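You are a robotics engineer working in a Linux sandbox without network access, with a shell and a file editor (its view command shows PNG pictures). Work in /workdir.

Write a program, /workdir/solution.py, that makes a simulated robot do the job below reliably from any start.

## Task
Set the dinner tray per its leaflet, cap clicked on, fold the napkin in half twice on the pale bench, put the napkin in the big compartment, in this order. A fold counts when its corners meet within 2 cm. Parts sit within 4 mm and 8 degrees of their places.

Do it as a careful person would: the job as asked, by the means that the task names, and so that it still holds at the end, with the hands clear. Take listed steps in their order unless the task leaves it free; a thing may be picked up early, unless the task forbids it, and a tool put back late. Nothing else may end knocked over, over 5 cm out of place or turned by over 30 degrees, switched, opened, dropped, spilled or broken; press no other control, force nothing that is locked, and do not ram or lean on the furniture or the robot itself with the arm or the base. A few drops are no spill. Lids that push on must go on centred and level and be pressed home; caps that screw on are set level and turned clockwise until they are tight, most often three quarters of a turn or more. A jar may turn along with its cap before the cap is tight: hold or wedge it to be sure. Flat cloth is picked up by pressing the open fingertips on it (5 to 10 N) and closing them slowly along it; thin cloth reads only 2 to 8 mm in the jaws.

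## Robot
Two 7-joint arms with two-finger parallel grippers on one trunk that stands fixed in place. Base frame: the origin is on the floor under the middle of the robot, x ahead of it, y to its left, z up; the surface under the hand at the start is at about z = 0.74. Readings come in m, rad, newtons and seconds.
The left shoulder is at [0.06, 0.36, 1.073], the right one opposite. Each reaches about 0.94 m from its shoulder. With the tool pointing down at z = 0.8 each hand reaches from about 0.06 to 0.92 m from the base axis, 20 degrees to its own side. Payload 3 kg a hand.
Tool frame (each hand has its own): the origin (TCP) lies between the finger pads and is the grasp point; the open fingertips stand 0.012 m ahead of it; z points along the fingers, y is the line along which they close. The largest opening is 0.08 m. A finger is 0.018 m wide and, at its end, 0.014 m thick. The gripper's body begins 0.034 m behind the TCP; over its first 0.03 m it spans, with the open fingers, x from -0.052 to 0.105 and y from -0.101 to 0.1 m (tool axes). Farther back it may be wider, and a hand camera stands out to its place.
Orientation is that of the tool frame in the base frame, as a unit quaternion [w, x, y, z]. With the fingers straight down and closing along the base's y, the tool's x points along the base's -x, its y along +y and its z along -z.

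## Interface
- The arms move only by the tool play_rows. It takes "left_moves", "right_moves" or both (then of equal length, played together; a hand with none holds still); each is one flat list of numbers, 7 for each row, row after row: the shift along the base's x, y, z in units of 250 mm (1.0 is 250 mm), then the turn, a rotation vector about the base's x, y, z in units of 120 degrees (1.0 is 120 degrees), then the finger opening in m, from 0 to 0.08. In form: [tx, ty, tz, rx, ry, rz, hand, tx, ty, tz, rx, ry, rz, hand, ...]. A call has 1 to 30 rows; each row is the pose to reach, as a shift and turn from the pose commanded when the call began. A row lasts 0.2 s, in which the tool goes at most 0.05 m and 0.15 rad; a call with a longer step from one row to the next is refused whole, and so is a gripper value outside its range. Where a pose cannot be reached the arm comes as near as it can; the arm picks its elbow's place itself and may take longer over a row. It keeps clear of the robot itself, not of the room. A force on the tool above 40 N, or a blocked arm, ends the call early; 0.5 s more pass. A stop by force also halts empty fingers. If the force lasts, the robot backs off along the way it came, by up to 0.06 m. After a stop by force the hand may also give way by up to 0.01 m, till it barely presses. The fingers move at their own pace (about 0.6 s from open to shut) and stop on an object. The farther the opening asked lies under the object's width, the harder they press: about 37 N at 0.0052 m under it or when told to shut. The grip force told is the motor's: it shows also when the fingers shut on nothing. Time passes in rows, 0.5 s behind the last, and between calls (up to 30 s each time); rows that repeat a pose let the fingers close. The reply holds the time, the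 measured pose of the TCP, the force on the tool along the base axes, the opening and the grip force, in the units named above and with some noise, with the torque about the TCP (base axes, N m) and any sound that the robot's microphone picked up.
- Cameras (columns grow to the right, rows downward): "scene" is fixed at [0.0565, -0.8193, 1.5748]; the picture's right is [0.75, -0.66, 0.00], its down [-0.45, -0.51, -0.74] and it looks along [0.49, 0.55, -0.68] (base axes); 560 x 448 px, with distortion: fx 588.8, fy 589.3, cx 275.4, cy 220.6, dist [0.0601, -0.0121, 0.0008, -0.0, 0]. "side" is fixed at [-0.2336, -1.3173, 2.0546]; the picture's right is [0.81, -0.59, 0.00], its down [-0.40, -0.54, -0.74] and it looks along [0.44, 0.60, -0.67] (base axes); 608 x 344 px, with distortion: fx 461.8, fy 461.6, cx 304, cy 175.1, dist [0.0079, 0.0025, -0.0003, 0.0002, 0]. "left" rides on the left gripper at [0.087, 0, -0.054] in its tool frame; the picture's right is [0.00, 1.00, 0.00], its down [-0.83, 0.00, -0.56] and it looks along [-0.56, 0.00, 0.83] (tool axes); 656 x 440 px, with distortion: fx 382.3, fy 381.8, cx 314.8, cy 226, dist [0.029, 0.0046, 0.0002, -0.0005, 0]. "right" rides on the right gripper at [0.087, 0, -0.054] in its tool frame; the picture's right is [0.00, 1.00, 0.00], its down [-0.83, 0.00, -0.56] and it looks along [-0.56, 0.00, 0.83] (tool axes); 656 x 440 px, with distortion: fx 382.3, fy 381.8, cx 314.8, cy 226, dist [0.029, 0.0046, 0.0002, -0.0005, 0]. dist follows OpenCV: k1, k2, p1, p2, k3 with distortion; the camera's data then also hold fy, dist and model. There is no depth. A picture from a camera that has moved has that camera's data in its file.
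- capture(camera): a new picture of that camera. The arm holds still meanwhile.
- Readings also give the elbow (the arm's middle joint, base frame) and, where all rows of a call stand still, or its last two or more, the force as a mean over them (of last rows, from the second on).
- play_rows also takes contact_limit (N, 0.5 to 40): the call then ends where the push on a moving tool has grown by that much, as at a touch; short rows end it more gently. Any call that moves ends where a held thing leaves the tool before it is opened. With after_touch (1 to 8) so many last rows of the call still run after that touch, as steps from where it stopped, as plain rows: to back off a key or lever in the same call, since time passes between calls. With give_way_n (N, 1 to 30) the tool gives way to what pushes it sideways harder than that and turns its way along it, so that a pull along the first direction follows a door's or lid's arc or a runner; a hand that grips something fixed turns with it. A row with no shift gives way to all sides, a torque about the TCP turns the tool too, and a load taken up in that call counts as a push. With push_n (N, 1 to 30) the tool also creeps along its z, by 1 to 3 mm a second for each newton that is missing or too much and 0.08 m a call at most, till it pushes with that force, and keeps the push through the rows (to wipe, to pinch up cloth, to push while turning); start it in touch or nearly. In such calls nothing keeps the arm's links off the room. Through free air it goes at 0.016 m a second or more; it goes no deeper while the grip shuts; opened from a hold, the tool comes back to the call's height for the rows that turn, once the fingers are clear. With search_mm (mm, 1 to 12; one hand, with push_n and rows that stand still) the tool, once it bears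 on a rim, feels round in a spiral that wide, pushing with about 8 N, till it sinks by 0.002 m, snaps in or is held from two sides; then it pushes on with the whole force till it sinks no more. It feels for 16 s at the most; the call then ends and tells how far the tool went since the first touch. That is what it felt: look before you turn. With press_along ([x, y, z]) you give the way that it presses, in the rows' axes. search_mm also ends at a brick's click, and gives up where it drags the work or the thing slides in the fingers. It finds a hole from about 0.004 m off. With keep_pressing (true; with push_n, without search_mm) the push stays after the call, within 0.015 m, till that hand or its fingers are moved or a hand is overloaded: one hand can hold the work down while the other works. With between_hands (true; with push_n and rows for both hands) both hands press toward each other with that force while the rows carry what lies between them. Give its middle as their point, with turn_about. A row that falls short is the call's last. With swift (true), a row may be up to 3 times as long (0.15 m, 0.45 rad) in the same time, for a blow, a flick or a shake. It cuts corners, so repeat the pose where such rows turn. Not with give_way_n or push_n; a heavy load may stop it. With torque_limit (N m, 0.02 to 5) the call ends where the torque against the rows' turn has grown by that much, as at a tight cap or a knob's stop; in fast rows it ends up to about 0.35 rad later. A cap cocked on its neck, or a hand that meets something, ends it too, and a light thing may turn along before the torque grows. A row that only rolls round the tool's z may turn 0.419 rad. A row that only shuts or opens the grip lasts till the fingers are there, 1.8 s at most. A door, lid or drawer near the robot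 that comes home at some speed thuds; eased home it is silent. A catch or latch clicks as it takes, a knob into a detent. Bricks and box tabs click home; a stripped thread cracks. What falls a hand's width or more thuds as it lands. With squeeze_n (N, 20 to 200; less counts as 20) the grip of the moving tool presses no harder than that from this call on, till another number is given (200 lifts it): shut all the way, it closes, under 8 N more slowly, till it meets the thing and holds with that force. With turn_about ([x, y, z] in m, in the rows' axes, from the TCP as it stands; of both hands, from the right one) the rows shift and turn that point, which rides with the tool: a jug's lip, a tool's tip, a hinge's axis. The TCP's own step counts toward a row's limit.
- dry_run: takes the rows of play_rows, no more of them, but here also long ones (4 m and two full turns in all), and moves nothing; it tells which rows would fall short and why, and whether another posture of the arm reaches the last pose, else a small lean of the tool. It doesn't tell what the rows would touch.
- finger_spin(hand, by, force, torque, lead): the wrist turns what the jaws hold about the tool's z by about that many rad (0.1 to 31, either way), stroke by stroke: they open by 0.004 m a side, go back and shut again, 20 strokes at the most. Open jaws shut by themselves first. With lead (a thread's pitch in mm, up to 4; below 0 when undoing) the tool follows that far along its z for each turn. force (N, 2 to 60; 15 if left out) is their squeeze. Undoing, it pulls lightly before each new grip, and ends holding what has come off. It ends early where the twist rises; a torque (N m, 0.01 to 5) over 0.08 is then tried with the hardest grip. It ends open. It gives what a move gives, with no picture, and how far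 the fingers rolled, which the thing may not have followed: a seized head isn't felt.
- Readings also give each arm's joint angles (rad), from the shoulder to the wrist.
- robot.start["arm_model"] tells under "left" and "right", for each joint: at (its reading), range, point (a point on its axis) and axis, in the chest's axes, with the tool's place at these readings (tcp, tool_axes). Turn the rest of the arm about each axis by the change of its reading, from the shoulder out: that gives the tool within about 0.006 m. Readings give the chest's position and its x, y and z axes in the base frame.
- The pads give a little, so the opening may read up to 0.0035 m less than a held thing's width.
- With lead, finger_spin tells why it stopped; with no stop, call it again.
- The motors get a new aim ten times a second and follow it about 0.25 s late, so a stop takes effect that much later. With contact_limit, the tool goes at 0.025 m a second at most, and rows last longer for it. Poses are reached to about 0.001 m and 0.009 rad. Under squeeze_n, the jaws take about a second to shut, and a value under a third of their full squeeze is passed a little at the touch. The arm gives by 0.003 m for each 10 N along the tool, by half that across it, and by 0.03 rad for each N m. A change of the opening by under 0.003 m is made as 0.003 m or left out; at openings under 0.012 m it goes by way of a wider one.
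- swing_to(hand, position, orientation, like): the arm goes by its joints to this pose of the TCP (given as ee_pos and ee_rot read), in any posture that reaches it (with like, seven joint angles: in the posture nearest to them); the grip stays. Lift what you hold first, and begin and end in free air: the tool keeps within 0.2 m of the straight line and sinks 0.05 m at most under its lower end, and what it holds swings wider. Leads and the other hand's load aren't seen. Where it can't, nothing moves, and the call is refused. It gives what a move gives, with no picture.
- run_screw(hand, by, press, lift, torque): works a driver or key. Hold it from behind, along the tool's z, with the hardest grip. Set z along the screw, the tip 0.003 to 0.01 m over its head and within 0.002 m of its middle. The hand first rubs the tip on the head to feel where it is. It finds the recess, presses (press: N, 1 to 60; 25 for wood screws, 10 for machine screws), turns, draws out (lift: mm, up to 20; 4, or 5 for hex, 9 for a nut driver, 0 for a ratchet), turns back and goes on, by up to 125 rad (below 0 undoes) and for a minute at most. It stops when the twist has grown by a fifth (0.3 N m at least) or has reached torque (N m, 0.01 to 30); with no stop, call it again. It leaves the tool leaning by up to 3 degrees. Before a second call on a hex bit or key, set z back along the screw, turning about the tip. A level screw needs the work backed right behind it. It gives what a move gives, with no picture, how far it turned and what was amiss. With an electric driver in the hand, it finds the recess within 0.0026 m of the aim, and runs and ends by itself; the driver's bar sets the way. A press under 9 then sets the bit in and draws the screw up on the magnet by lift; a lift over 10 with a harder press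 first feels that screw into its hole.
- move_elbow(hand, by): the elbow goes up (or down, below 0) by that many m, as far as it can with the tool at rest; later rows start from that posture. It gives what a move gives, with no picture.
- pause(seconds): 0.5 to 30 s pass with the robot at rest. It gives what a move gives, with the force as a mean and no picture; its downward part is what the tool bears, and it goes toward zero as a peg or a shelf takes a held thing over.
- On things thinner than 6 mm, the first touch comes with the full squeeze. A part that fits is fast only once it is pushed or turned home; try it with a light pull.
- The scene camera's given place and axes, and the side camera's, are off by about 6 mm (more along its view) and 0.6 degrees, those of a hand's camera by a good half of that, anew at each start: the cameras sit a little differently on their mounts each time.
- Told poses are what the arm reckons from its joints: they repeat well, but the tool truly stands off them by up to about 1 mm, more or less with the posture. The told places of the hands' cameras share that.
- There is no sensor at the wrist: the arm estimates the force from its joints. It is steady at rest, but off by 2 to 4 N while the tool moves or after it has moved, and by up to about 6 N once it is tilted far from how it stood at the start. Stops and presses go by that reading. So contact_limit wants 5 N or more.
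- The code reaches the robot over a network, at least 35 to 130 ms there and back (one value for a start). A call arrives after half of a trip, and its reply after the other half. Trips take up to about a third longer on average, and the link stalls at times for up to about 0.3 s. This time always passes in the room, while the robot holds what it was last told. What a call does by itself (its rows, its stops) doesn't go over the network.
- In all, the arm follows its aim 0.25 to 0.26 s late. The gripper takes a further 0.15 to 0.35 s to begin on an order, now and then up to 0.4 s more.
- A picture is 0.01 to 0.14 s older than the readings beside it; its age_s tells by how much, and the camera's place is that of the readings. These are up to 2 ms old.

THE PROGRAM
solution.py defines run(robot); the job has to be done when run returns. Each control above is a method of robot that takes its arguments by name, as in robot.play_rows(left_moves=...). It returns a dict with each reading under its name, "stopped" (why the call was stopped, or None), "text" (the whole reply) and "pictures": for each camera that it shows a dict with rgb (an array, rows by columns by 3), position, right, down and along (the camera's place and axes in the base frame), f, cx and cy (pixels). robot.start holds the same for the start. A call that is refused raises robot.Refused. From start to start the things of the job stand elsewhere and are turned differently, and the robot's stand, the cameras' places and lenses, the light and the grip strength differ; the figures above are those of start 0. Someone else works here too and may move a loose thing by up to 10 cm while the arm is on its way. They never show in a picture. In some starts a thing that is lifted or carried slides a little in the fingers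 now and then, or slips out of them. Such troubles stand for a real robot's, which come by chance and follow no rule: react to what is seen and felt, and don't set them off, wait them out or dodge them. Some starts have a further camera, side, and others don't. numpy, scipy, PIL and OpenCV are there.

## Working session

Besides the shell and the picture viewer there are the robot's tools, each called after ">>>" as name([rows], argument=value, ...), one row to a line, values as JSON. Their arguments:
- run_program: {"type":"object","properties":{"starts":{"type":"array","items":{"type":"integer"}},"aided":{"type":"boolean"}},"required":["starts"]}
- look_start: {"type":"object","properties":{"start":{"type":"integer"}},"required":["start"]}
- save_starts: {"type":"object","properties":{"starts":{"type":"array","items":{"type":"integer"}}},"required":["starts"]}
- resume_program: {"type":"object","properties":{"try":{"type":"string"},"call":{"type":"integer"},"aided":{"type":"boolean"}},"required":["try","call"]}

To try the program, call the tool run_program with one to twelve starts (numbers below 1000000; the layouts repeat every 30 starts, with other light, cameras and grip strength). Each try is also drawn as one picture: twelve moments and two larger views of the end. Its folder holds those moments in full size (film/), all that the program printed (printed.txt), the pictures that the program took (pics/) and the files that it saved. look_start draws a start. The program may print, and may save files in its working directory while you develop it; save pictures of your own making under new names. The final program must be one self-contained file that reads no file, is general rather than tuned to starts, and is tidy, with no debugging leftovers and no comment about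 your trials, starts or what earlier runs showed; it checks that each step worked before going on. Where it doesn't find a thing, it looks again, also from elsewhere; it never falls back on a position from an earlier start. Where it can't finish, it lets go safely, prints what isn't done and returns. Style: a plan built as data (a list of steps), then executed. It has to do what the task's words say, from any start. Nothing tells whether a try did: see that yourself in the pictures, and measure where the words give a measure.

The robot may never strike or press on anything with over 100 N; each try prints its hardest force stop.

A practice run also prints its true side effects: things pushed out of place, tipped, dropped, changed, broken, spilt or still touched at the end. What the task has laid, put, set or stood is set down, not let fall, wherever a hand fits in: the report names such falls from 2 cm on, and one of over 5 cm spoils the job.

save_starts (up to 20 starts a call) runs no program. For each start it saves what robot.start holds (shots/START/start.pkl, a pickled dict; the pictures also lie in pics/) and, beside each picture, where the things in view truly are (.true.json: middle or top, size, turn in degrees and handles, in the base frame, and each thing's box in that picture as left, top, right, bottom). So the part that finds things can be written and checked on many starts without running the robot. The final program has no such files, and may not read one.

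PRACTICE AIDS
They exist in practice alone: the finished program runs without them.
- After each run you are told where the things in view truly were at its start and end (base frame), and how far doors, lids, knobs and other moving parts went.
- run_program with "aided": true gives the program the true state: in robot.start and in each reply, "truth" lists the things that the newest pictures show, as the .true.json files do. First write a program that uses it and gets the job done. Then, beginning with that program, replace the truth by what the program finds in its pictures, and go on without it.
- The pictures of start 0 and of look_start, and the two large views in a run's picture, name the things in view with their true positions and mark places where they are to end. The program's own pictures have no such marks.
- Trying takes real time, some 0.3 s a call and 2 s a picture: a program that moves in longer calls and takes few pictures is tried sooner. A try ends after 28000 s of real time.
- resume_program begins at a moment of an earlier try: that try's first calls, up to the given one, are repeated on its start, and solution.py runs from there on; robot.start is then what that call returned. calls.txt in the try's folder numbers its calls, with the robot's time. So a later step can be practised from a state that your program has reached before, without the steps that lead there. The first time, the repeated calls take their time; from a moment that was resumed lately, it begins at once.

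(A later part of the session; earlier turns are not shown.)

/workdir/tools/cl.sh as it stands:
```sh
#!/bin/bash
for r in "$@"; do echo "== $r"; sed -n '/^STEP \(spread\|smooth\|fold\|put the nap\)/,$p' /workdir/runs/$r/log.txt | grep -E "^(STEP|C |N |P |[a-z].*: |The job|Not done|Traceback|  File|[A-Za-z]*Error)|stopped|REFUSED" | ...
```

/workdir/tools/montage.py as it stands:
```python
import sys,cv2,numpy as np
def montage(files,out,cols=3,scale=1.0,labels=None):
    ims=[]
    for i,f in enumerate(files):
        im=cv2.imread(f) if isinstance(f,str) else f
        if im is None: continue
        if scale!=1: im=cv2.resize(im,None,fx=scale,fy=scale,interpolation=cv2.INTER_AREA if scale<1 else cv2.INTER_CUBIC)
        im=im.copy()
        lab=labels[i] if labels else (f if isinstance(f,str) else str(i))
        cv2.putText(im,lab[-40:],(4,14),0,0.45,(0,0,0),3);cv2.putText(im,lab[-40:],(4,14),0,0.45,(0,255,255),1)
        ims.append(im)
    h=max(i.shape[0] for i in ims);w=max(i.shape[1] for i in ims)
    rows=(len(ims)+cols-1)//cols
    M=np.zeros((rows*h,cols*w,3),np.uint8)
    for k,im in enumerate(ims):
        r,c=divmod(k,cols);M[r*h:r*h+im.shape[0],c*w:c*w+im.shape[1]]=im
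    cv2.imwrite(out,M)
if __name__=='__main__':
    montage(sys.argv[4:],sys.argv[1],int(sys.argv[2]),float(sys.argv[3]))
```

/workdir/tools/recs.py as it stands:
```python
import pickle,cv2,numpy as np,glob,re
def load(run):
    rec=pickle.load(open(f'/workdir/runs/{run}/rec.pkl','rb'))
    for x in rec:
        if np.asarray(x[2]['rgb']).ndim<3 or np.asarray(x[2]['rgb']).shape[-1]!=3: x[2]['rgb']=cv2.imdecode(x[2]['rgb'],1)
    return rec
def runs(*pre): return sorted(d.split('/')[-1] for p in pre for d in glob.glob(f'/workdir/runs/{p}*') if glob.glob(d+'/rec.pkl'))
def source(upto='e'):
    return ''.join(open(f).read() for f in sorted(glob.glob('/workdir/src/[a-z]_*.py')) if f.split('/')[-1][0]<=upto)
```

```bash
cd /workdir; tools/cl.sh 081_start94; cat tools/show.py; grep LOOK runs/081_start94/log.txt | tr '\n' ';'
```

```text
== 081_start94
STEP spread the napkin on the bench spread call 31
C spread True 0.236 [[590,336],[593,189],[750,195],[763,341]] [147,158,146,173]
N [[613,327,741],[594,187,741],[751,198,741],[734,344,741]] open 0.25 d01 141 d23 147 d03 122 d12 157 d02 189 d13 210
P [('right',0.002,35.8)]
C spread False 0.297 [[597,341],[553,331],[640,126],[786,294]] [46,223,222,195]
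N [[569,337,741],[584,69,777],[771,210,741],[760,336,741]] open 0.45 d01 271 d23 126 d03 191 d12 237 d02 239 d13 322
P [('left',0.002,36.7)]
C overlook False 0.892 [[337,-53],[319,-346],[631,-373],[629,-51]] [293,313,322,292]
N [[339,-52,741],[320,-350,741],[633,-373,741],[627,-52,741]] open 0.94 d01 299 d23 321 d03 288 d12 314 d02 435 d13 428
C overlook True 0.893 [[337,-53],[319,-346],[632,-373],[629,-51]] [293,315,322,292]
N [[339,-52,741],[320,-350,741],[633,-373,741],[627,-52,741]] open 0.94 d01 299 d23 321 d03 288 d12 314 d02 435 d13 428
STEP smooth the napkin smooth call 57
C overlook True 0.948 [[296,-54],[309,-374],[628,-364],[610,-45]] [320,319,320,313]
N [[297,-60,741],[307,-375,741],[627,-364,741],[608,-46,741]] open 1.0 d01 315 d23 319 d03 311 d12 320 d02 449 d13 446
STEP fold the napkin in half fold_once call 67
  #72 play_rows {'push_n': 14,'press_along': [0,0,-1]} t=505.1 | l[14] [0.321,-0.2086,0.754] F[0.9,1.9,1.4] o=0.0048 g=0.1 | r[14] [0.6067,-0.1965,0.7537] F[-0.1,-1.4,1.1] o=0.0048 g=0.1 || 
P [('left',0.002,36.1),('right',0.002,36.1)]
C overlook True 0.494 [[331,-81],[311,-250],[633,-278],[650,-135]] [170,323,144,324]
N [[312,-109,741],[334,-86,748],[650,-139,741],[629,-128,742]] open 0.52 d01 33 d23 24 d03 318 d12 320 d02 339 d13 298
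STEP fold it in half again fold_twice call 79
C g False 0.281 [[528,-98],[400,-267],[628,-288],[653,-131]] [212,229,160,130]
N [[312,-109,741],[334,-86,748],[650,-139,741],[629,-128,742]] open 0.52 d01 33 d23 24 d03 318 d12 320 d02 339 d13 298
C left sees [ 0.6534 -0.1304]
P [('left',0.0024,35.6),('right',0.0109,36.0)]
C g True 0.103 [[462,-104],[450,-273],[519,-280],[519,-98]] [170,69,182,58]
N [[451,-121,741],[474,-98,748],[546,-130,829],[545,-122,844]] open 0.27 d01 33 d23 17 d03 139 d12 113 d02 130 d13 122
C left sees [ 0.4618 -0.1037]
C overlook True 0.271 [[454,-87],[421,-235],[589,-275],[618,-103]] [152,173,175,165]
N [[450,-122,741],[473,-97,741],[456,-92,746],[470,-88,741]] open 0.29 d01 34 d23 15 d03 39 d12 18 d02 31 d13 9
STEP put the napkin in the big compartment stow call 97
P [('right',0.0037,35.3)]
C overlook True 0.242 [[494,-454],[494,-598],[650,-609],[662,-442]] [144,157,168,169]
N [[499,-472,746],[525,-441,748],[492,-457,748],[510,-449,746]] open 0.27 d01 41 d23 20 d03 25 d12 37 d02 17 d13 17
The job is done.
import sys,pickle; sys.path.insert(0,'/workdir/tools')
from recs import *
from montage import montage
exec(source('z'))
# show.py cols scale run:tag ...
ims=[];labs=[]
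for a in sys.argv[3:]:
    r,rx=a.split(':')
    for i,x in enumerate(load(r)):
        if re.fullmatch(rx,x[0]) or re.fullmatch(rx,str(i)):
            im=np.asarray(x[2]['rgb'])[...,::-1].astype(float); im=np.clip(im*235/np.percentile(im,99),0,255).astype(np.uint8).copy()
            v=View(x[2],x[4].get('mount',np.zeros(6)))
            for t in x[3] or []:
                if t['name']=='napkin':
                    for k,p in enumerate(v.project(np.array(t['own_corners']))):
                        p=tuple(int(c) for c in p); cv2.circle(im,p,3,(255,0,255),-1); cv2.putText(im,str(k),(p[0]+4,p[1]-4+12*(k%2)),0,.55,(200,0,0),2)
            ims.append(im); labs.append(r.replace('start','s')+f' {i} '+x[0])
montage(ims,'/workdir/view/out.png',int(sys.argv[1]),float(sys.argv[2]),labs)
LOOK 0 look_down_on right;LOOK 1 look_down_on right;LOOK 2 look_down_on right;LOOK 3 look_down_on right;LOOK 4 look_down_on right;LOOK 5 look_down_on right;LOOK 6 survey right;LOOK 7 survey right;LOOK 8 survey right;LOOK 9 survey right;LOOK 10 survey right;LOOK 11 survey right;LOOK 12 survey right;LOOK 13 survey right;LOOK 14 look_down_on right;LOOK 15 see_napkin left;LOOK 16 take_edge left;LOOK 17 see_napkin right;LOOK 18 see_napkin right;LOOK 19 see_napkin right;LOOK 20 see_napkin right;LOOK 21 left_sees left;LOOK 22 left_sees left;LOOK 23 see_napkin right;LOOK 24 see_napkin right;
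```

```bash
cd /workdir; python3 tools/show.py 3 0.62 "081_start94:1[568]|19|2[0-4]"
```

```text
(no output)
```

View /workdir/view/out.png

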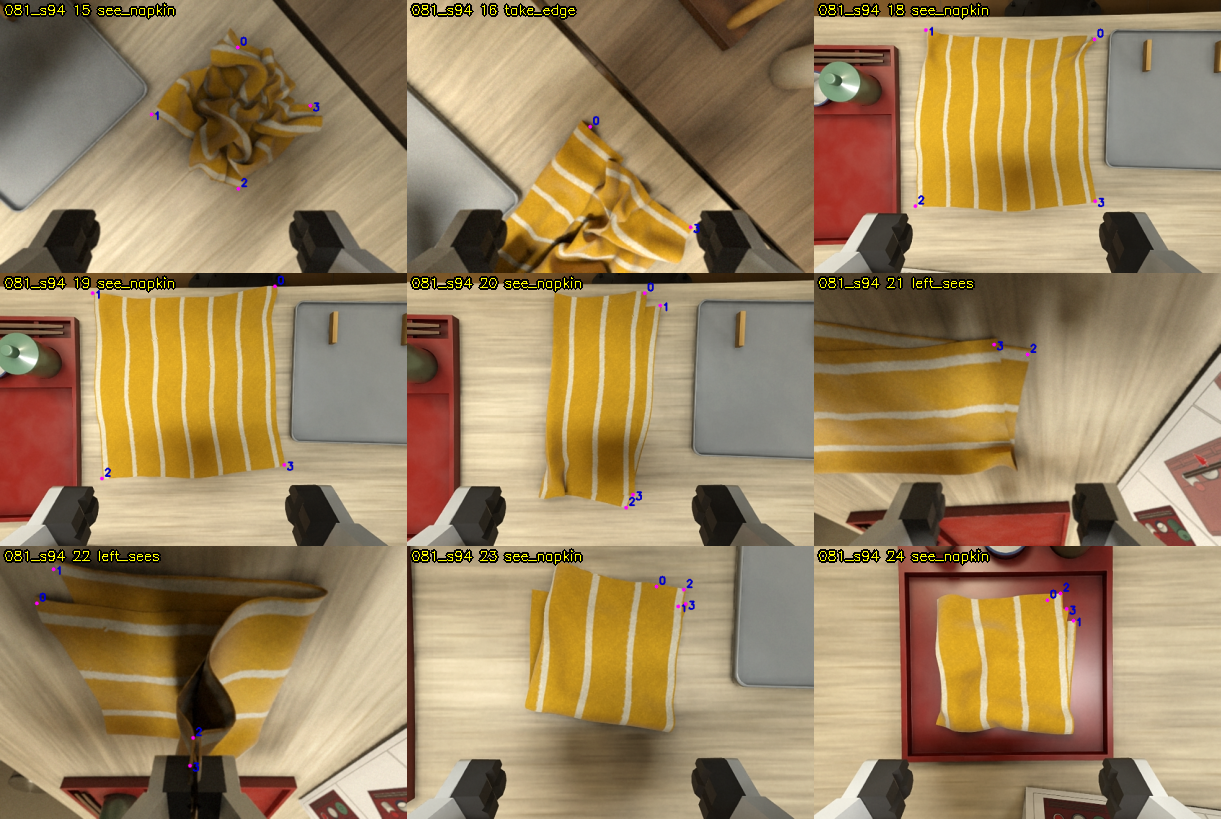

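```bash
cd /workdir; sed -n '/^STEP smooth the napkin smooth/,/^STEP fold it in half again fold_twice/p' runs/081_start94/log.txt | cut -c1-260; ls runs/081_start94 runs/081_start94/film
```

```text
STEP smooth the napkin smooth call 57
  #58 play_rows {} rt=1.8 t=472.8 | r[11] [0.52, -0.5198, 1.0801] F[1.3, 1.1, 1.2] o=0.0799 g=0.1
  #59 play_rows {} rt=2.7 t=476.3 | l[14] [0.3482, -0.0648, 0.7665] F[1.6, 1.0, 0.6] o=0.0 g=28.1
  #60 play_rows {} rt=3.9 t=478.5 | l[8] [0.3262, -0.0561, 0.7539] F[1.5, 0.1, 4.4] o=0.0 g=27.9
  #61 play_rows {} rt=1.5 t=479.6 | l[3] [0.325, -0.0549, 0.812] F[-0.5, -0.3, -0.9] o=0.0 g=28.0
  #62 play_rows {} rt=2.8 t=483.7 | l[17] [0.3313, -0.3338, 0.7669] F[-0.1, -0.4, 1.8] o=0.0 g=27.9
  #63 play_rows {} rt=3.5 t=485.7 | l[7] [0.3216, -0.3518, 0.754] F[0.9, 2.0, 6.9] o=0.0 g=27.9
  #64 play_rows {} rt=1.6 t=486.8 | l[3] [0.3208, -0.3512, 0.8112] F[1.1, 2.1, -1.3] o=0.0 g=28.0
STEP smooth the napkin check_smooth call 64
  #65 play_rows {} rt=2.8 t=491.2 | l[19] [0.4497, 0.2997, 1.0498] F[0.5, -1.1, -0.4] o=0.0799 g=0.1
  #66 play_rows {} rt=1.9 t=493.9 | r[11] [0.5531, -0.2052, 1.0663] F[0.5, 0.3, 2.2] o=0.0799 g=0.0
  #67 capture {'camera': 'right'} rt=1.4
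LOOK 19 see_napkin right
C overlook True 0.948 [[296, -54], [309, -374], [628, -364], [610, -45]] [320, 319, 320, 313]
N [[297,-60,741],[307,-375,741],[627,-364,741],[608,-46,741]] open 1.0 d01 315 d23 319 d03 311 d12 320 d02 449 d13 446
STEP fold the napkin in half fold_once call 67
  #68 play_rows {} rt=1.7 t=496.8 | l[10] [0.3899, 0.0431, 0.9321] F[-0.2, 0.2, -0.5] o=0.0449 g=0.1 | r[10] [0.584, -0.2783, 0.9321] F[1.1, -2.6, 0.0] o=0.0449 g=0.0
  #69 play_rows {} rt=1.4 t=498.9 | l[7] [0.3205, -0.2062, 0.8324] F[-0.5, 0.5, 0.0] o=0.0449 g=0.1 | r[7] [0.6047, -0.1981, 0.8317] F[1.6, -0.3, 1.7] o=0.0449 g=0.1
  #70 play_rows {'squeeze_n': 200} rt=0.9 t=499.8 | l[2] [0.3221, -0.2059, 0.7775] F[0.6, 0.7, 0.5] o=0.0449 g=0.1 | r[2] [0.6049, -0.1968, 0.7778] F[0.2, 0.1, 1.9] o=0.0449 g=0.0
  #71 play_rows {} rt=1.0 t=500.8 | l[2] [0.3201, -0.2059, 0.7576] F[-0.8, 0.7, 1.2] o=0.0449 g=0.1 | r[2] [0.6041, -0.198, 0.7571] F[1.3, -1.1, 2.7] o=0.0449 g=0.1
  #72 play_rows {'push_n': 14, 'press_along': [0, 0, -1]} rt=9.9 t=505.1 | l[14] [0.321, -0.2086, 0.754] F[0.9, 1.9, 1.4] o=0.0048 g=0.1 | r[14] [0.6067, -0.1965, 0.7537] F[-0.1, -1.4, 1.1] o=0.0048 g=0.1 || stopped in row 11 (right hand): the held thing left 
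  #73 play_rows {} rt=3.7 t=506.4 | l[2] [0.321, -0.2083, 0.7618] F[0.5, 0.8, -0.6] o=0.002 g=36.1 | r[2] [0.6069, -0.1968, 0.7615] F[2.0, -0.6, -1.6] o=0.002 g=36.1
P [('left', 0.002, 36.1), ('right', 0.002, 36.1)]
  #74 play_rows {} rt=9.6 t=510.0 | l[15] [0.3236, -0.0687, 0.9194] F[-1.2, -0.9, 1.3] o=0.002 g=35.7 | r[15] [0.6129, -0.069, 0.9186] F[1.3, -0.1, 0.3] o=0.002 g=35.7
  #75 play_rows {} rt=12.1 t=513.7 | l[16] [0.3225, -0.2357, 0.7622] F[0.7, 0.7, 1.9] o=0.002 g=36.1 | r[16] [0.6127, -0.2361, 0.7625] F[-0.9, 0.5, 2.5] o=0.002 g=36.4
  #76 play_rows {} rt=6.0 t=516.1 | l[9] [0.3233, -0.2585, 0.8615] F[-1.1, -0.6, 0.4] o=0.0252 g=0.0 | r[9] [0.6133, -0.2579, 0.8623] F[0.9, -1.3, 0.6] o=0.0248 g=0.1
STEP fold the napkin in half check_fold_once call 76
  #77 play_rows {} rt=2.9 t=520.0 | l[16] [0.4491, 0.3001, 1.0509] F[-1.1, -1.2, 0.3] o=0.0796 g=0.1
  #78 play_rows {} rt=2.3 t=522.3 | r[9] [0.5388, -0.1792, 1.0268] F[1.8, 0.9, 1.9] o=0.0799 g=0.1
  #79 capture {'camera': 'right'} rt=1.0
LOOK 20 see_napkin right
C overlook True 0.494 [[331, -81], [311, -250], [633, -278], [650, -135]] [170, 323, 144, 324]
N [[312,-109,741],[334,-86,748],[650,-139,741],[629,-128,742]] open 0.52 d01 33 d23 24 d03 318 d12 320 d02 339 d13 298
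STEP fold it in half again fold_twice call 79
runs/081_start94:
calls.txt
film
film.png
log.txt
pics
printed.txt
rec.pkl
solution.py

runs/081_start94/film:
00_0s.png
01_25s.png
02_74s.png
03_96s.png
04_136s.png
05_172s.png
06_222s.png
07_267s.png
08_335s.png
09_420s.png
10_494s.png
11_588s.png
```

```bash
cd /workdir; grep "T survey" runs/081_start94/log.txt; grep -n "^def " dev/pipe.py dev/ce.py dev/cf.py dev/cw.py; sed -n '/^def foldE1/,/^def /p' dev/ce.py; cat dev/pipe.py | head -120
```

```text
T survey [ 0.5216 -0.5231 -0.0453] [ 0.4499  0.0908 -2.1636] [ 0.779  -0.0824 -7.    ] 0.29600000000000015 [ 0.0017  0.0007  0.0025 -0.0052  0.0007  0.0047]
dev/pipe.py:9:def limits(L):
dev/pipe.py:15:def spreadP(L,xl,y,dx):
dev/pipe.py:39:def fold1P(L,C,xm,y0,op=0.045,side=0.014,push=14,bias=0.003):
dev/pipe.py:54:def fold2P(L,C,x0,y,ahead=0.02,op=0.05,zr=0.751,ll=0,lr=-15):
dev/pipe.py:77:def transferP(L,C,dx,bite=0.06,tilt=(0.8,2.2),zc=0.785,zr=0.7555):
dev/ce.py:2:def unscoop2(L,dirs,op,z,anchor=1.0,step=0.008,push=None):
dev/ce.py:7:def scoopE2(L,C,bite=0.042,side=0.012,ll=0,lr=-15,tilt=(1.3,3.0)):
dev/ce.py:18:def foldE2(L,far,free,x0=0.63,ll=0,lr=-15,y=-0.15,ahead=0.005,anchor=-1,op=0.05,zr=0.751):
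dev/ce.py:40:def transferE(L,C,bite=0.04,tilt=(2.5,5),along=0.07,end=(0.585,-0.575),zc=0.768):
dev/ce.py:51:def gaps(L,tag,cam='right'): return L.cap(cam,tag)
dev/ce.py:52:def transferF(L,C,bite=0.05,tilt=(0,0),along=0.075,end=(0.58,-0.575),zc=0.785,diag=False,push=12,hold=False,zr=0.7555,slack=0.012):
dev/cf.py:2:def stroke(L,h,p,d,yaw=0,z=0.7395,op=0.0,pitch=0):
dev/cf.py:7:def classic(L,C,far,free,zr=0.755,ahead=0.02,pitch=0,anchor=1,op=0.06,step=0.008,xc=None,lift=(0,0.05)):
dev/cf.py:27:def classic2(L,C,far,free,zr=0.775,ahead=0.036,op=0.05,xc=0.65,zw=0.751,pat=0.745,y=None):
dev/cf.py:42:def transferK(L,C,mode='diag',bite=0.055,tilt=(1,2.5),op=0.06,inset=0.022,zc=0.785,zr=0.765,end=(0.625,-0.575),along=0.03):
dev/cw.py:3:def T(A,h): return tip(A,h)
dev/cw.py:31:def duo(m,a,w,yl,yr,pl=0,pr=0):
dev/cw.py:35:def tray(L,only=None):
dev/cw.py:52:def spread(L,x0=0.63,y=-0.215):
dev/cw.py:74:def fold1(L,C,op=0.04,bite=0.03,side=0.012,w=None,x0=0.575,y=-0.215):
dev/cw.py:94:def fold2(L,C,op=0.055,bite=0.045,side=0.012,x0=0.41,y=-0.19):
dev/cw.py:117:def variant():
dev/cw.py:121:def mid2(L,C,op=0.07,side=0.012,push=12,x0=0.40,y=-0.2,stagger=False):
dev/cw.py:141:def lay(L,Q,p0,d,half,op,tag,drag=0.03):
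dev/cw.py:148:def foldY(L,C,op=0.05,side=0.014,push=12):
dev/cw.py:159:def foldS(L,C,op=0.07,side=0.013,push=12):
dev/cw.py:173:def shut(L,hands,op,push,step=0.004):
dev/cw.py:178:def foldS2(L,C,op=0.07,side=0.013,push=12,stagger=None,step=0.004,lean=-12):
dev/cw.py:198:def strip_spots(L,C,side=0.013,along=0.0):
dev/cw.py:206:def pshut(L,poses,op,depth,step=0.004,floor=0.7435,reverse=False):
dev/cw.py:213:def lay2(L,Q,p0,d,half,op,tag,drag=0.03,release=True):
dev/cw.py:219:def foldC1(L,C,op=0.05,side=0.014,push=12,x0=0.385):
dev/cw.py:232:def foldC2(L,C,op=0.07,side=0.013,push=12,step=0.004,lean=-12,y0=-0.10,dx=0.0,release=True):
dev/cw.py:249:def pinchC2(L,C,op=0.07,side=0.013,push=12,step=0.004,lean=-12):
dev/cw.py:260:def layC2(L,op=0.07,lean=-12,x0=0.44,y=-0.225):
dev/cw.py:265:def pinchV(L,C,op=0.07,sl=0.016,sr=0.013,push=12,step=0.004,lean=-12,leanl=None,stagger=None,lead=0,opl=None):
dev/cw.py:284:def release2(L):
dev/cw.py:288:def tilted(yaw,n,tilt,lean=0):
dev/cw.py:290:def scoop(L,spots,op=0.04,bite=0.028,push=10,anchor=1.0,step=0.004):
dev/cw.py:299:def rel(L,C,h,idx): print('T rel',[((C[i]-T(L.A,h))*1000).round().astype(int).tolist() for i in idx],L.A.opening(h))
dev/cw.py:300:def wipe(L,dirs,bite,gap=0.016,z=0.7465):
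dev/cw.py:305:def unscoop(L,dirs,op,z=0.7455,stroke=0.0,step=0.008):
dev/cw.py:310:def foldD1(L,C,op=0.045,side=0.014,push=14,xm=0.46,y0=-0.265):
dev/cw.py:322:def foldD2(L,C,bite=0.042,side=0.012,x0=0.60,ll=-15,lr=0,y=-0.19,ahead=0.030):
dev/cw.py:348:def transfer(L,C,bite=0.05,tilt=2.2,path=((0.59,-0.34),(0.575,-0.50),(0.58,-0.54),(0.635,-0.585))):
dev/cw.py:361:def scoop(L,spots,op=0.054,bite=0.042,push=12,tilt=(1.3,3.0),step=0.004):
dev/cw.py:371:def foldD2(L,C,bite=0.042,side=0.012,x0=0.60,ll=-15,lr=0,y=-0.19,ahead=0.030,tilt=(1.3,3.0),back=0.135):
dev/cw.py:398:def transfer(L,C,bite=0.045,tilt=(2.2,5),path=((0.59,-0.34),(0.57,-0.48),(0.565,-0.51),(0.615,-0.56))):
from ce import *
class P(W):
    rec=[]
    def cap(s,c,tag='',keep=True):
        C=super().cap(c,tag); r=s.robot.last
        if keep and c in HANDS: s.rec.append((tag,c,s.robot.pic['pictures'][c],s.robot.truth,{k:v for k,v in r.items() if k.startswith(('left','right'))}))
        return C
    def save(s): pickle.dump(s.rec,open('rec.pkl','wb'))
def limits(L):
    t=[t for t in L.robot.start['truth'] if 'dinner tray leaflet' in t['name']]
    t=L.robot.thing('dinner tray leaflet') or (t[0] if t else None)
    if t is None: return 0.71
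    a=D(t['yaw']); u=heading(a); n=np.array([-u[1],u[0]]); n*=np.sign(n[0]); c=np.array(t['centre'][:2])-0.0965*n
    return min(c[0]+u[0]*s for s in (-0.21,0.21))
def spreadP(L,xl,y,dx):
    A=L.A
    A.follow({'left':[look_pose([0.66+dx,0.24+dx],0.32,D(-45),D(25))+(0.08,)],'right':[([0.5,-0.15,0.95],down(D(45)),0.04)]})
    C=L.cap('left','heap')
    A.move('left',[0.55,0.55,1.05],down(D(-45)))
    c1=C[1,:2]+0.014
    L.grab({'right':(c1,down(D(45)))},0.04)
    end=c1+(0.035,-0.145)
    A.follow({'right':[(A.pos('right')+[0,0,0.012],),(at(end,0.775),),(at(end,0.76),)]},speed=0.12)
    L.unpinch(['right'],0.04)
    A.follow({'right':[([0.5,-0.15,0.95],)],'left':[look_pose([0.65+dx,0.19+dx],0.38,D(-45),D(25))+(0.08,)]})
    C=L.cap('left','drawn')
    def spot(i,j,sg):
        u=unit(C[j,:2]-C[i,:2]); n=sg*np.array([-u[1],u[0]])
        return C[i,:2]+0.014*(u+n),down(math.atan2(*(u+n)[::-1]))
    L.grab({'left':spot(0,1,1),'right':spot(1,0,-1)},0.04)
    mid=(T(A,'left')+T(A,'right'))/2; d=T(A,'left')-T(A,'right'); a0=math.atan2(d[1],d[0]); w0=np.linalg.norm(d); print('w0',w0)
    Q=lambda x,y,z,a=D(90),w=0.268,yl=-45,yr=45: duo([x+dx,y,z],a,w,yl,yr)
    x0=min(0.63,xl-dx-0.05)
    L.go(Q(mid[0]-dx,mid[1],0.79,a0,w0),Q(mid[0]-dx,mid[1],0.91,a0),Q(0.56,0.12,1.07,(a0+D(90))/2),Q(0.5,-0.05,1.07),Q(0.5,y,1.07),Q(x0,y,1.06),speed=0.15)
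    L.held()
    L.go(Q(x0,y,1.025),Q(0.50,y,0.90),Q(0.43,y,0.825,yr=0),Q(0.375,y,0.80,yr=0),Q(0.365,y,0.765,yr=0),Q(0.35,y,0.747,yr=5),speed=0.1)
    L.go(*[{h:v+(g,) for h,v in Q(0.35-g/5,y,0.747,yr=5).items()} for g in (0.014,0.022,0.03,0.04,0.04)],Q(0.345,y,0.775,yr=0),Q(0.37,y,0.81,yr=0),Q(0.42,y,0.88,yr=0),speed=0.1)
    return L.top('laid',(0.49+dx,y),0.39)
def fold1P(L,C,xm,y0,op=0.045,side=0.014,push=14,bias=0.003):
    A=L.A
    far=np.argsort(-C[:,0])[:2]; near=[3-i for i in far]
    pf=C[far,:2].mean(0); pn=C[near,:2].mean(0); e=unit(pf-pn); a=math.atan2(-e[1],-e[0])%(2*math.pi); u=np.array([-e[1],e[0]])
    pf=pf-side*e+bias*u; pn=pn+(side+0.004)*e+bias*u; m=(pf+pn)/2; w=np.linalg.norm(pf-pn); print('w1',w,pn,pf)
    Q=lambda x,y,z,a=D(180),w=w: duo([x,y,z],a,w,-90,-90)
    L.go({'left':tp([0.42,0.05,0.92],down(0))+(op,),'right':tp([0.58,-0.3,0.92],down(0))+(op,)},Q(*m,0.82,a),Q(*m,0.765,a))
    L.go(Q(*m,0.746,a),speed=0.06); shut(L,HANDS,op,push,0.008)
    w2=min(w+0.006,0.292)
    L.go(Q(*m,0.80,a),Q(m[0],m[1]+0.04,0.915,a,w2),speed=0.1)
    h=0.16-op/2; S=lambda t,z: Q(xm,y0-t,z,w=w2)
    L.go(S(0,0.74+h+0.03),speed=0.1); L.held()
    L.go(S(0.005,0.74+h+0.005),S(h+0.015,0.765),S(h+0.03,0.75),speed=0.08)
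    L.go({k:(None,None,0.025) for k in HANDS},S(h+0.03+op/2,0.755),S(h+0.03+op/2,0.85),speed=0.08)
    return L.top('fold1',(xm+0.01,y0-0.1),0.38)
def fold2P(L,C,x0,y,ahead=0.02,op=0.05,zr=0.751,ll=0,lr=-15):
    A=L.A
    far,free=scoopE2(L,C)
    d=T(A,'left')-T(A,'right'); a=math.atan2(d[1],d[0]); w=np.linalg.norm(d[:2]); m=(T(A,'left')+T(A,'right'))/2
    Q=lambda x,y,z,a=D(90),pl=-14,pr=-14: duo([x,y,z],a,w,-90,90,pl,pr)
    L.go(Q(*m[:2],0.77,a,ll,lr),Q(0.52,y,0.88),Q(0.51,y,1.05),Q(x0,y,1.05),speed=0.12)
    L.held(); L.cap('right','hang2r'); C=L.cap('left','hang2')
    L.go(Q(x0,y,1.025),Q(x0-0.05,y,0.995),Q(x0-0.19,y,0.895),Q(x0-0.135,y,0.89),Q(x0-0.105,y,0.862),speed=0.1)
    L.cap('right','before2r'); C=L.cap('left','before2'); rel(L,C,'left',far)
    off=C[far,1].mean()-T(A,'left')[1]
    goal=lambda C: C[free,:2].mean(0)+[-ahead,-off-w/2]
    t=goal(C)
    L.go(Q(t[0]-0.06,t[1],0.855),Q(t[0]-0.022,t[1],0.805),speed=0.08); L.cap('right','mid2r'); C=L.cap('left','mid2')
    t=goal(C)
    L.go(Q(t[0]-0.004,t[1],0.77),speed=0.08); L.cap('right','low2r'); C=L.cap('left','low2')
    t=goal(C)
    L.go(Q(*t,zr),speed=0.06)
    L.cap('left','down2'); print('tips',T(A,'left'),T(A,'right'))
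    unscoop2(L,{h:(1,0) for h in HANDS},op,zr,1)
    L.cap('left','open2'); L.cap('right','open2r')
    L.go({'left':tp([0.45,0.15,1.0],down(D(-90)))})
    A.move('right',*look_pose((x0-0.09,y),0.28,D(0)),0.08)
    return L.cap('right','fold2')
def transferP(L,C,dx,bite=0.06,tilt=(0.8,2.2),zc=0.785,zr=0.7555):
    A=L.A; h='right'; O=L.O; op=bite+0.012
    p,q=sorted(O[np.argsort(O[:,1])[:2],:2],key=lambda p:p[0]); u=unit(q-p); n=np.array([u[1],-u[0]]); a=math.atan2(u[1],u[0])
    e=q; n=unit(n+u); a+=D(45); print('w3',e,np.linalg.norm(e-[0.06,-0.36]),O[:,:2].tolist())
    A.move(h,at(e-0.03*n,0.84),down(a),op)
    scoop(L,{h:(e,n,a,0)},op,bite,12,tilt)
    A.follow({h:[tp(at(T(A,h),zc),down(a))]},speed=0.05); C=L.cap(h,'up4')
    d=np.array([dx,dx,0])
    path=[tp(at(p,zc)+d,down(D(yw))) for p,yw in zip(((0.585,-0.34),(0.57,-0.48),(0.565,-0.515)),[25,0,10])]+[tp(at((0.612,-0.565),0.775)+d,down(D(45))),tp(at((0.612,-0.565),zr)+d,down(D(45)))]
    A.follow({h:path},speed=0.08); L.cap(h,'dragged')
    unscoop2(L,{h:unit([1,-1])},0.05,zr)
    A.move(h,*look_pose((0.576+dx,-0.525+dx),0.3,D(90)),0.08)
    return L.cap(h,'end')
```

```bash
cd /workdir; head -3 runs/081_start94/calls.txt; wc -l runs/081_start94/calls.txt; tail -3 runs/081_start94/calls.txt; cat dev/dbg.py; cat tools/build.sh; cat src/c_view.py | sed -n 1,110p
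```

```text
1 2.8 s play_rows
2 5.5 s play_rows
3 5.5 s capture
261 runs/081_start94/calls.txt
259 585.5 s play_rows
260 587.9 s play_rows
261 588.0 s capture
import sys,time,json,os,pickle
sys.path.insert(0,'/workdir/dev'); sys.path.insert(0,'/workdir/tools')
import numpy as np, cv2
from base import *
np.set_printoptions(precision=4,suppress=True,linewidth=200)
class Spy:
    """logs calls"""
    def __init__(s,robot,verbose=True):
        s._r=robot; s.start=robot.start; s.Refused=robot.Refused; s.n=0; s.truth=robot.start.get('truth'); s.verbose=verbose; s.t0=time.time(); s.last=robot.start
    def __getattr__(s,name):
        f=getattr(s._r,name)
        def g(**k):
            t=time.time()
            try: r=f(**k)
            except s.Refused as e:
                print('  REFUSED',name,e); raise
            s.n+=1
            if r.get('truth'): s.truth=r['truth']
            if 'left_ee_pos' in r: s.last=r
            if name=='capture': s.pic=r
            if s.verbose:
                opts={a:b for a,b in k.items() if not a.endswith('_moves')}
                msg=f"  #{s.n} {name} {opts} rt={time.time()-t:.1f}"
                if 'left_ee_pos' in r and name!='capture':
                    msg+=f" t={r['time']}"
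                    for h in HANDS:
                        if h+'_moves' in k or name!='play_rows':
                            msg+=f" | {h[0]}[{len(k.get(h+'_moves',[]))//7}] {r[h+'_ee_pos']} F{r[h+'_contact_force']} o={r[h+'_opening']} g={r[h+'_grasp_force']}"
                    extra=[l for l in r['text'].split('\n') if not l.startswith(('time','left_','right_','chest','left joints','right joints'))]
                    if extra: msg+=' || '+' / '.join(extra).replace('the force on the tool changed by as much as was asked; the commanded pose now lies on the row\'s line, as far along as the tool got','touch').replace('out of reach, approached as far as the arm can','SHORT')
                elif name=='dry_run': msg+=r['text'].replace('\n',' / ')
                print(msg,flush=True)
            return r
        return g
    def thing(s,name):
        for t in s.truth or []:
            if t['name']==name: return t
def topview(v,x0,x1,y0,y1,z,res=0.001):
    X,Y=np.meshgrid(np.arange(x1,x0,-res),np.arange(y1,y0,-res),indexing='ij')
    uv=v.project(np.stack([X,Y,0*X+z],-1)).astype(np.float32)
    return cv2.remap(v.rgb,uv[...,0],uv[...,1],cv2.INTER_LINEAR)
def load_view(path):
    d=json.load(open(path[:-4]+'.json')); d['rgb']=cv2.imread(path)[...,::-1].copy(); return View(d)
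D=math.radians
def start_no(): return int(os.getcwd().split('start')[-1].split('_')[0])
def look_pose(xy,height,yaw=0.0,pitch=D(34),z0=0.74):
    R=down(yaw,pitch)
    along=R.apply([-0.5626,0,0.8267])
    cam=at(xy,z0)-along*height/abs(along[2])
    return cam-R.apply([0.087,0,-0.054]),R
import builtins
def quiet():
    f=open('log.txt','w')
    def p(*a,**k):
        k.pop('flush',None); _print(*a,file=f,flush=True,**k)
    builtins.print=p
_print=builtins.print
def pinch(A,spots,opening=0.04,push=7):
    """spots: hand->(xy,R)"""
    A.follow({h:[(at(xy,0.82),R,opening),(at(xy,0.762),)] for h,(xy,R) in spots.items()})
    for h,(xy,R) in spots.items():
        A.move(h,at(xy,0.745),speed=0.02,contact_limit=6)
    A.follow({h:[(None,None,0)]*2 for h in spots},push_n=push)
#!/bin/bash
# build.sh [dev harness file]: concatenates src into solution.py
cd /workdir; cat src/[a-z]_*.py > solution.py
[ -n "$1" ] && cat dev/harness.py "$@" >> solution.py
python3 -m pyflakes solution.py 2>/dev/null; python3 -c "import ast;ast.parse(open('solution.py').read())"
# ---------------------------------------------------------------- pictures

BENCH_TINT = np.array([0.12, -0.23])        # log(R/G) and log(B/G) of the pale bench in neutral light
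FINGER_ROW = 350                            # the fingers show from this row down


def ramp(value, low, high):
    return np.clip((value - low) / (high - low), 0, 1)


class View:
    """A hand camera's picture. mount corrects the camera's place and axes, cast its colours."""

    def __init__(self, picture, mount=np.zeros(6), cast=np.zeros(2), opening=0.0):
        self.finger_gap = 1700 * opening
        self.told = (np.array(picture["position"], float),
                     Rotation.from_matrix(np.array([picture["right"], picture["down"], picture["along"]]).T))
        self.f = np.array([picture["f"], picture.get("fy", picture["f"])], float)
        self.centre = np.array([picture["cx"], picture["cy"]], float)
        self.dist = np.array(picture.get("dist", np.zeros(5)), float)
        self.rgb = np.asarray(picture["rgb"])
        smooth = cv2.GaussianBlur(self.rgb.astype(np.float32), (0, 0), 0.8)
        self.tone = np.sqrt(smooth / 255)
        level = np.log(smooth + 6)
        self.red = level[..., 0] - level[..., 1] - np.float32(cast[0])
        self.blue = level[..., 2] - level[..., 1] - np.float32(cast[1])
        self.light = level[..., 1] - np.percentile(level[::4, ::4, 1], 90).astype(np.float32)
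        self._mount(mount)

    def _mount(self, mount):
        position, rotation = self.told
        self.origin = position + rotation.apply(mount[:3])
        self.axes = (rotation * Rotation.from_rotvec(mount[3:])).as_matrix()

    def remounted(self, mount):
        other = copy.copy(self)
        other._mount(mount)
        return other

    def colour_cast(self):
        """How far the bench's tint in this picture lies from its tint in neutral light."""
        tints = np.stack([self.red, self.blue], -1)[self.light > -0.35] - BENCH_TINT
        cast = np.zeros(2)
        for reach in (0.16, 0.08, 0.05):
            near = tints[norm(tints - cast) < reach]
            cast = np.median(near, 0) if len(near) > 2000 else cast
        return cast

    def project(self, points):
        q = (np.asarray(points, float) - self.origin) @ self.axes
        depth = np.maximum(q[..., 2], 1e-3)
        x, y = np.clip(q[..., 0] / depth, -1.6, 1.6), np.clip(q[..., 1] / depth, -1.6, 1.6)
        k1, k2, p1, p2, k3 = self.dist
        r2 = x * x + y * y
        radial = 1 + r2 * (k1 + r2 * (k2 + r2 * k3))
        u = x * radial + 2 * p1 * x * y + p2 * (r2 + 2 * x * x)
        v = y * radial + p1 * (r2 + 2 * y * y) + 2 * p2 * x * y
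        return np.stack([u, v], -1) * self.f + self.centre

    def on_plane(self, pixels, z):
        """Where the rays through these pixels meet the height z."""
        matrix = np.array([[self.f[0], 0, self.centre[0]], [0, self.f[1], self.centre[1]], [0, 0, 1]])
        flat = cv2.undistortPoints(np.asarray(pixels, float).reshape(-1, 1, 2), matrix, self.dist).reshape(-1, 2)
        rays = np.column_stack([flat, np.ones(len(flat))]) @ self.axes.T
        return (self.origin + rays * ((z - self.origin[2]) / np.minimum(rays[:, 2], -0.05))[:, None])[:, :2]

    def shows(self, pixels, margin=3):
        u, v = pixels[..., 0], pixels[..., 1]
        last_row = np.where(np.abs(u - self.centre[0]) < self.finger_gap - margin, len(self.rgb) - 1, FINGER_ROW)
        return (u > margin) & (u < self.rgb.shape[1] - 1 - margin) & (v > margin) & (v < last_row - margin)

    @staticmethod
    def sample(image, pixels):
        count = pixels.size // 2
        rows = np.resize(pixels.astype(np.float32), (count // 1000 + 1, 1000, 2))
        values = cv2.remap(np.asarray(image, np.float32), rows, None, cv2.INTER_LINEAR, borderMode=cv2.BORDER_REPLICATE)
        return values.reshape(rows.size // 2, -1)[:count].reshape(pixels.shape[:-1] + image.shape[2:])

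    def from_above(self, image, grid, z):
        """An image's values on a grid of bench points at the height z, 0 where they are out of the picture."""
        pixels = self.project(at(grid, z))
        return self.sample(image, pixels) * self.shows(pixels)

    def grain(self):
        """The structure tensor: how strongly the picture changes along u and v."""
        du, dv = (cv2.Sobel(self.tone, cv2.CV_32F, *order) / 8 for order in ((1, 0), (0, 1)))
        tensor = np.dstack([np.sum(a * b, -1) for a, b in ((du, du), (du, dv), (dv, dv))])
        return cv2.GaussianBlur(tensor, (0, 0), 1.1)

    def traced(self, points, tangents):
        """How well edges run along all strokes of each outline (outline, stroke, point, xyz), from 0 to 1."""
        pixels = self.project(points)
        u, v = np.moveaxis(unit(self.project(points + 1e-4 * tangents) - pixels), -1, 0)
        uu, uv, vv = np.moveaxis(self.sample(self.grain, pixels), -1, 0)
        along = np.abs(uu * u * u + 2 * uv * u * v + vv * v * v)
        clear = ramp(np.sqrt(np.abs(uu + vv - along)) - 1.3 * np.sqrt(along), 0.001, 0.012)
        drawn = u * u + v * v > 0.5
        shown = drawn & self.shows(pixels)
        counts = shown.sum(-1)
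        strokes = np.log(0.1 + 0.9 * np.sum(clear * shown, -1) / np.maximum(counts, 1))
        whole = np.exp(np.sum(strokes * counts, -1) / np.maximum(counts.sum(-1), 1))
        return whole * np.minimum(1, counts.sum(-1) / (0.75 * drawn.sum((-1, -2))))

    def edges(self, points, tangents, reach, image):
        """Looks across a model's outline for edges, up to reach pixels off.

        Gives the edges' pixels, their normals, and their contrast (0 where out of the picture)."""
        pixels = self.project(points)
        normals = left_of(unit(self.project(points + 1e-4 * tangents) - pixels))
```

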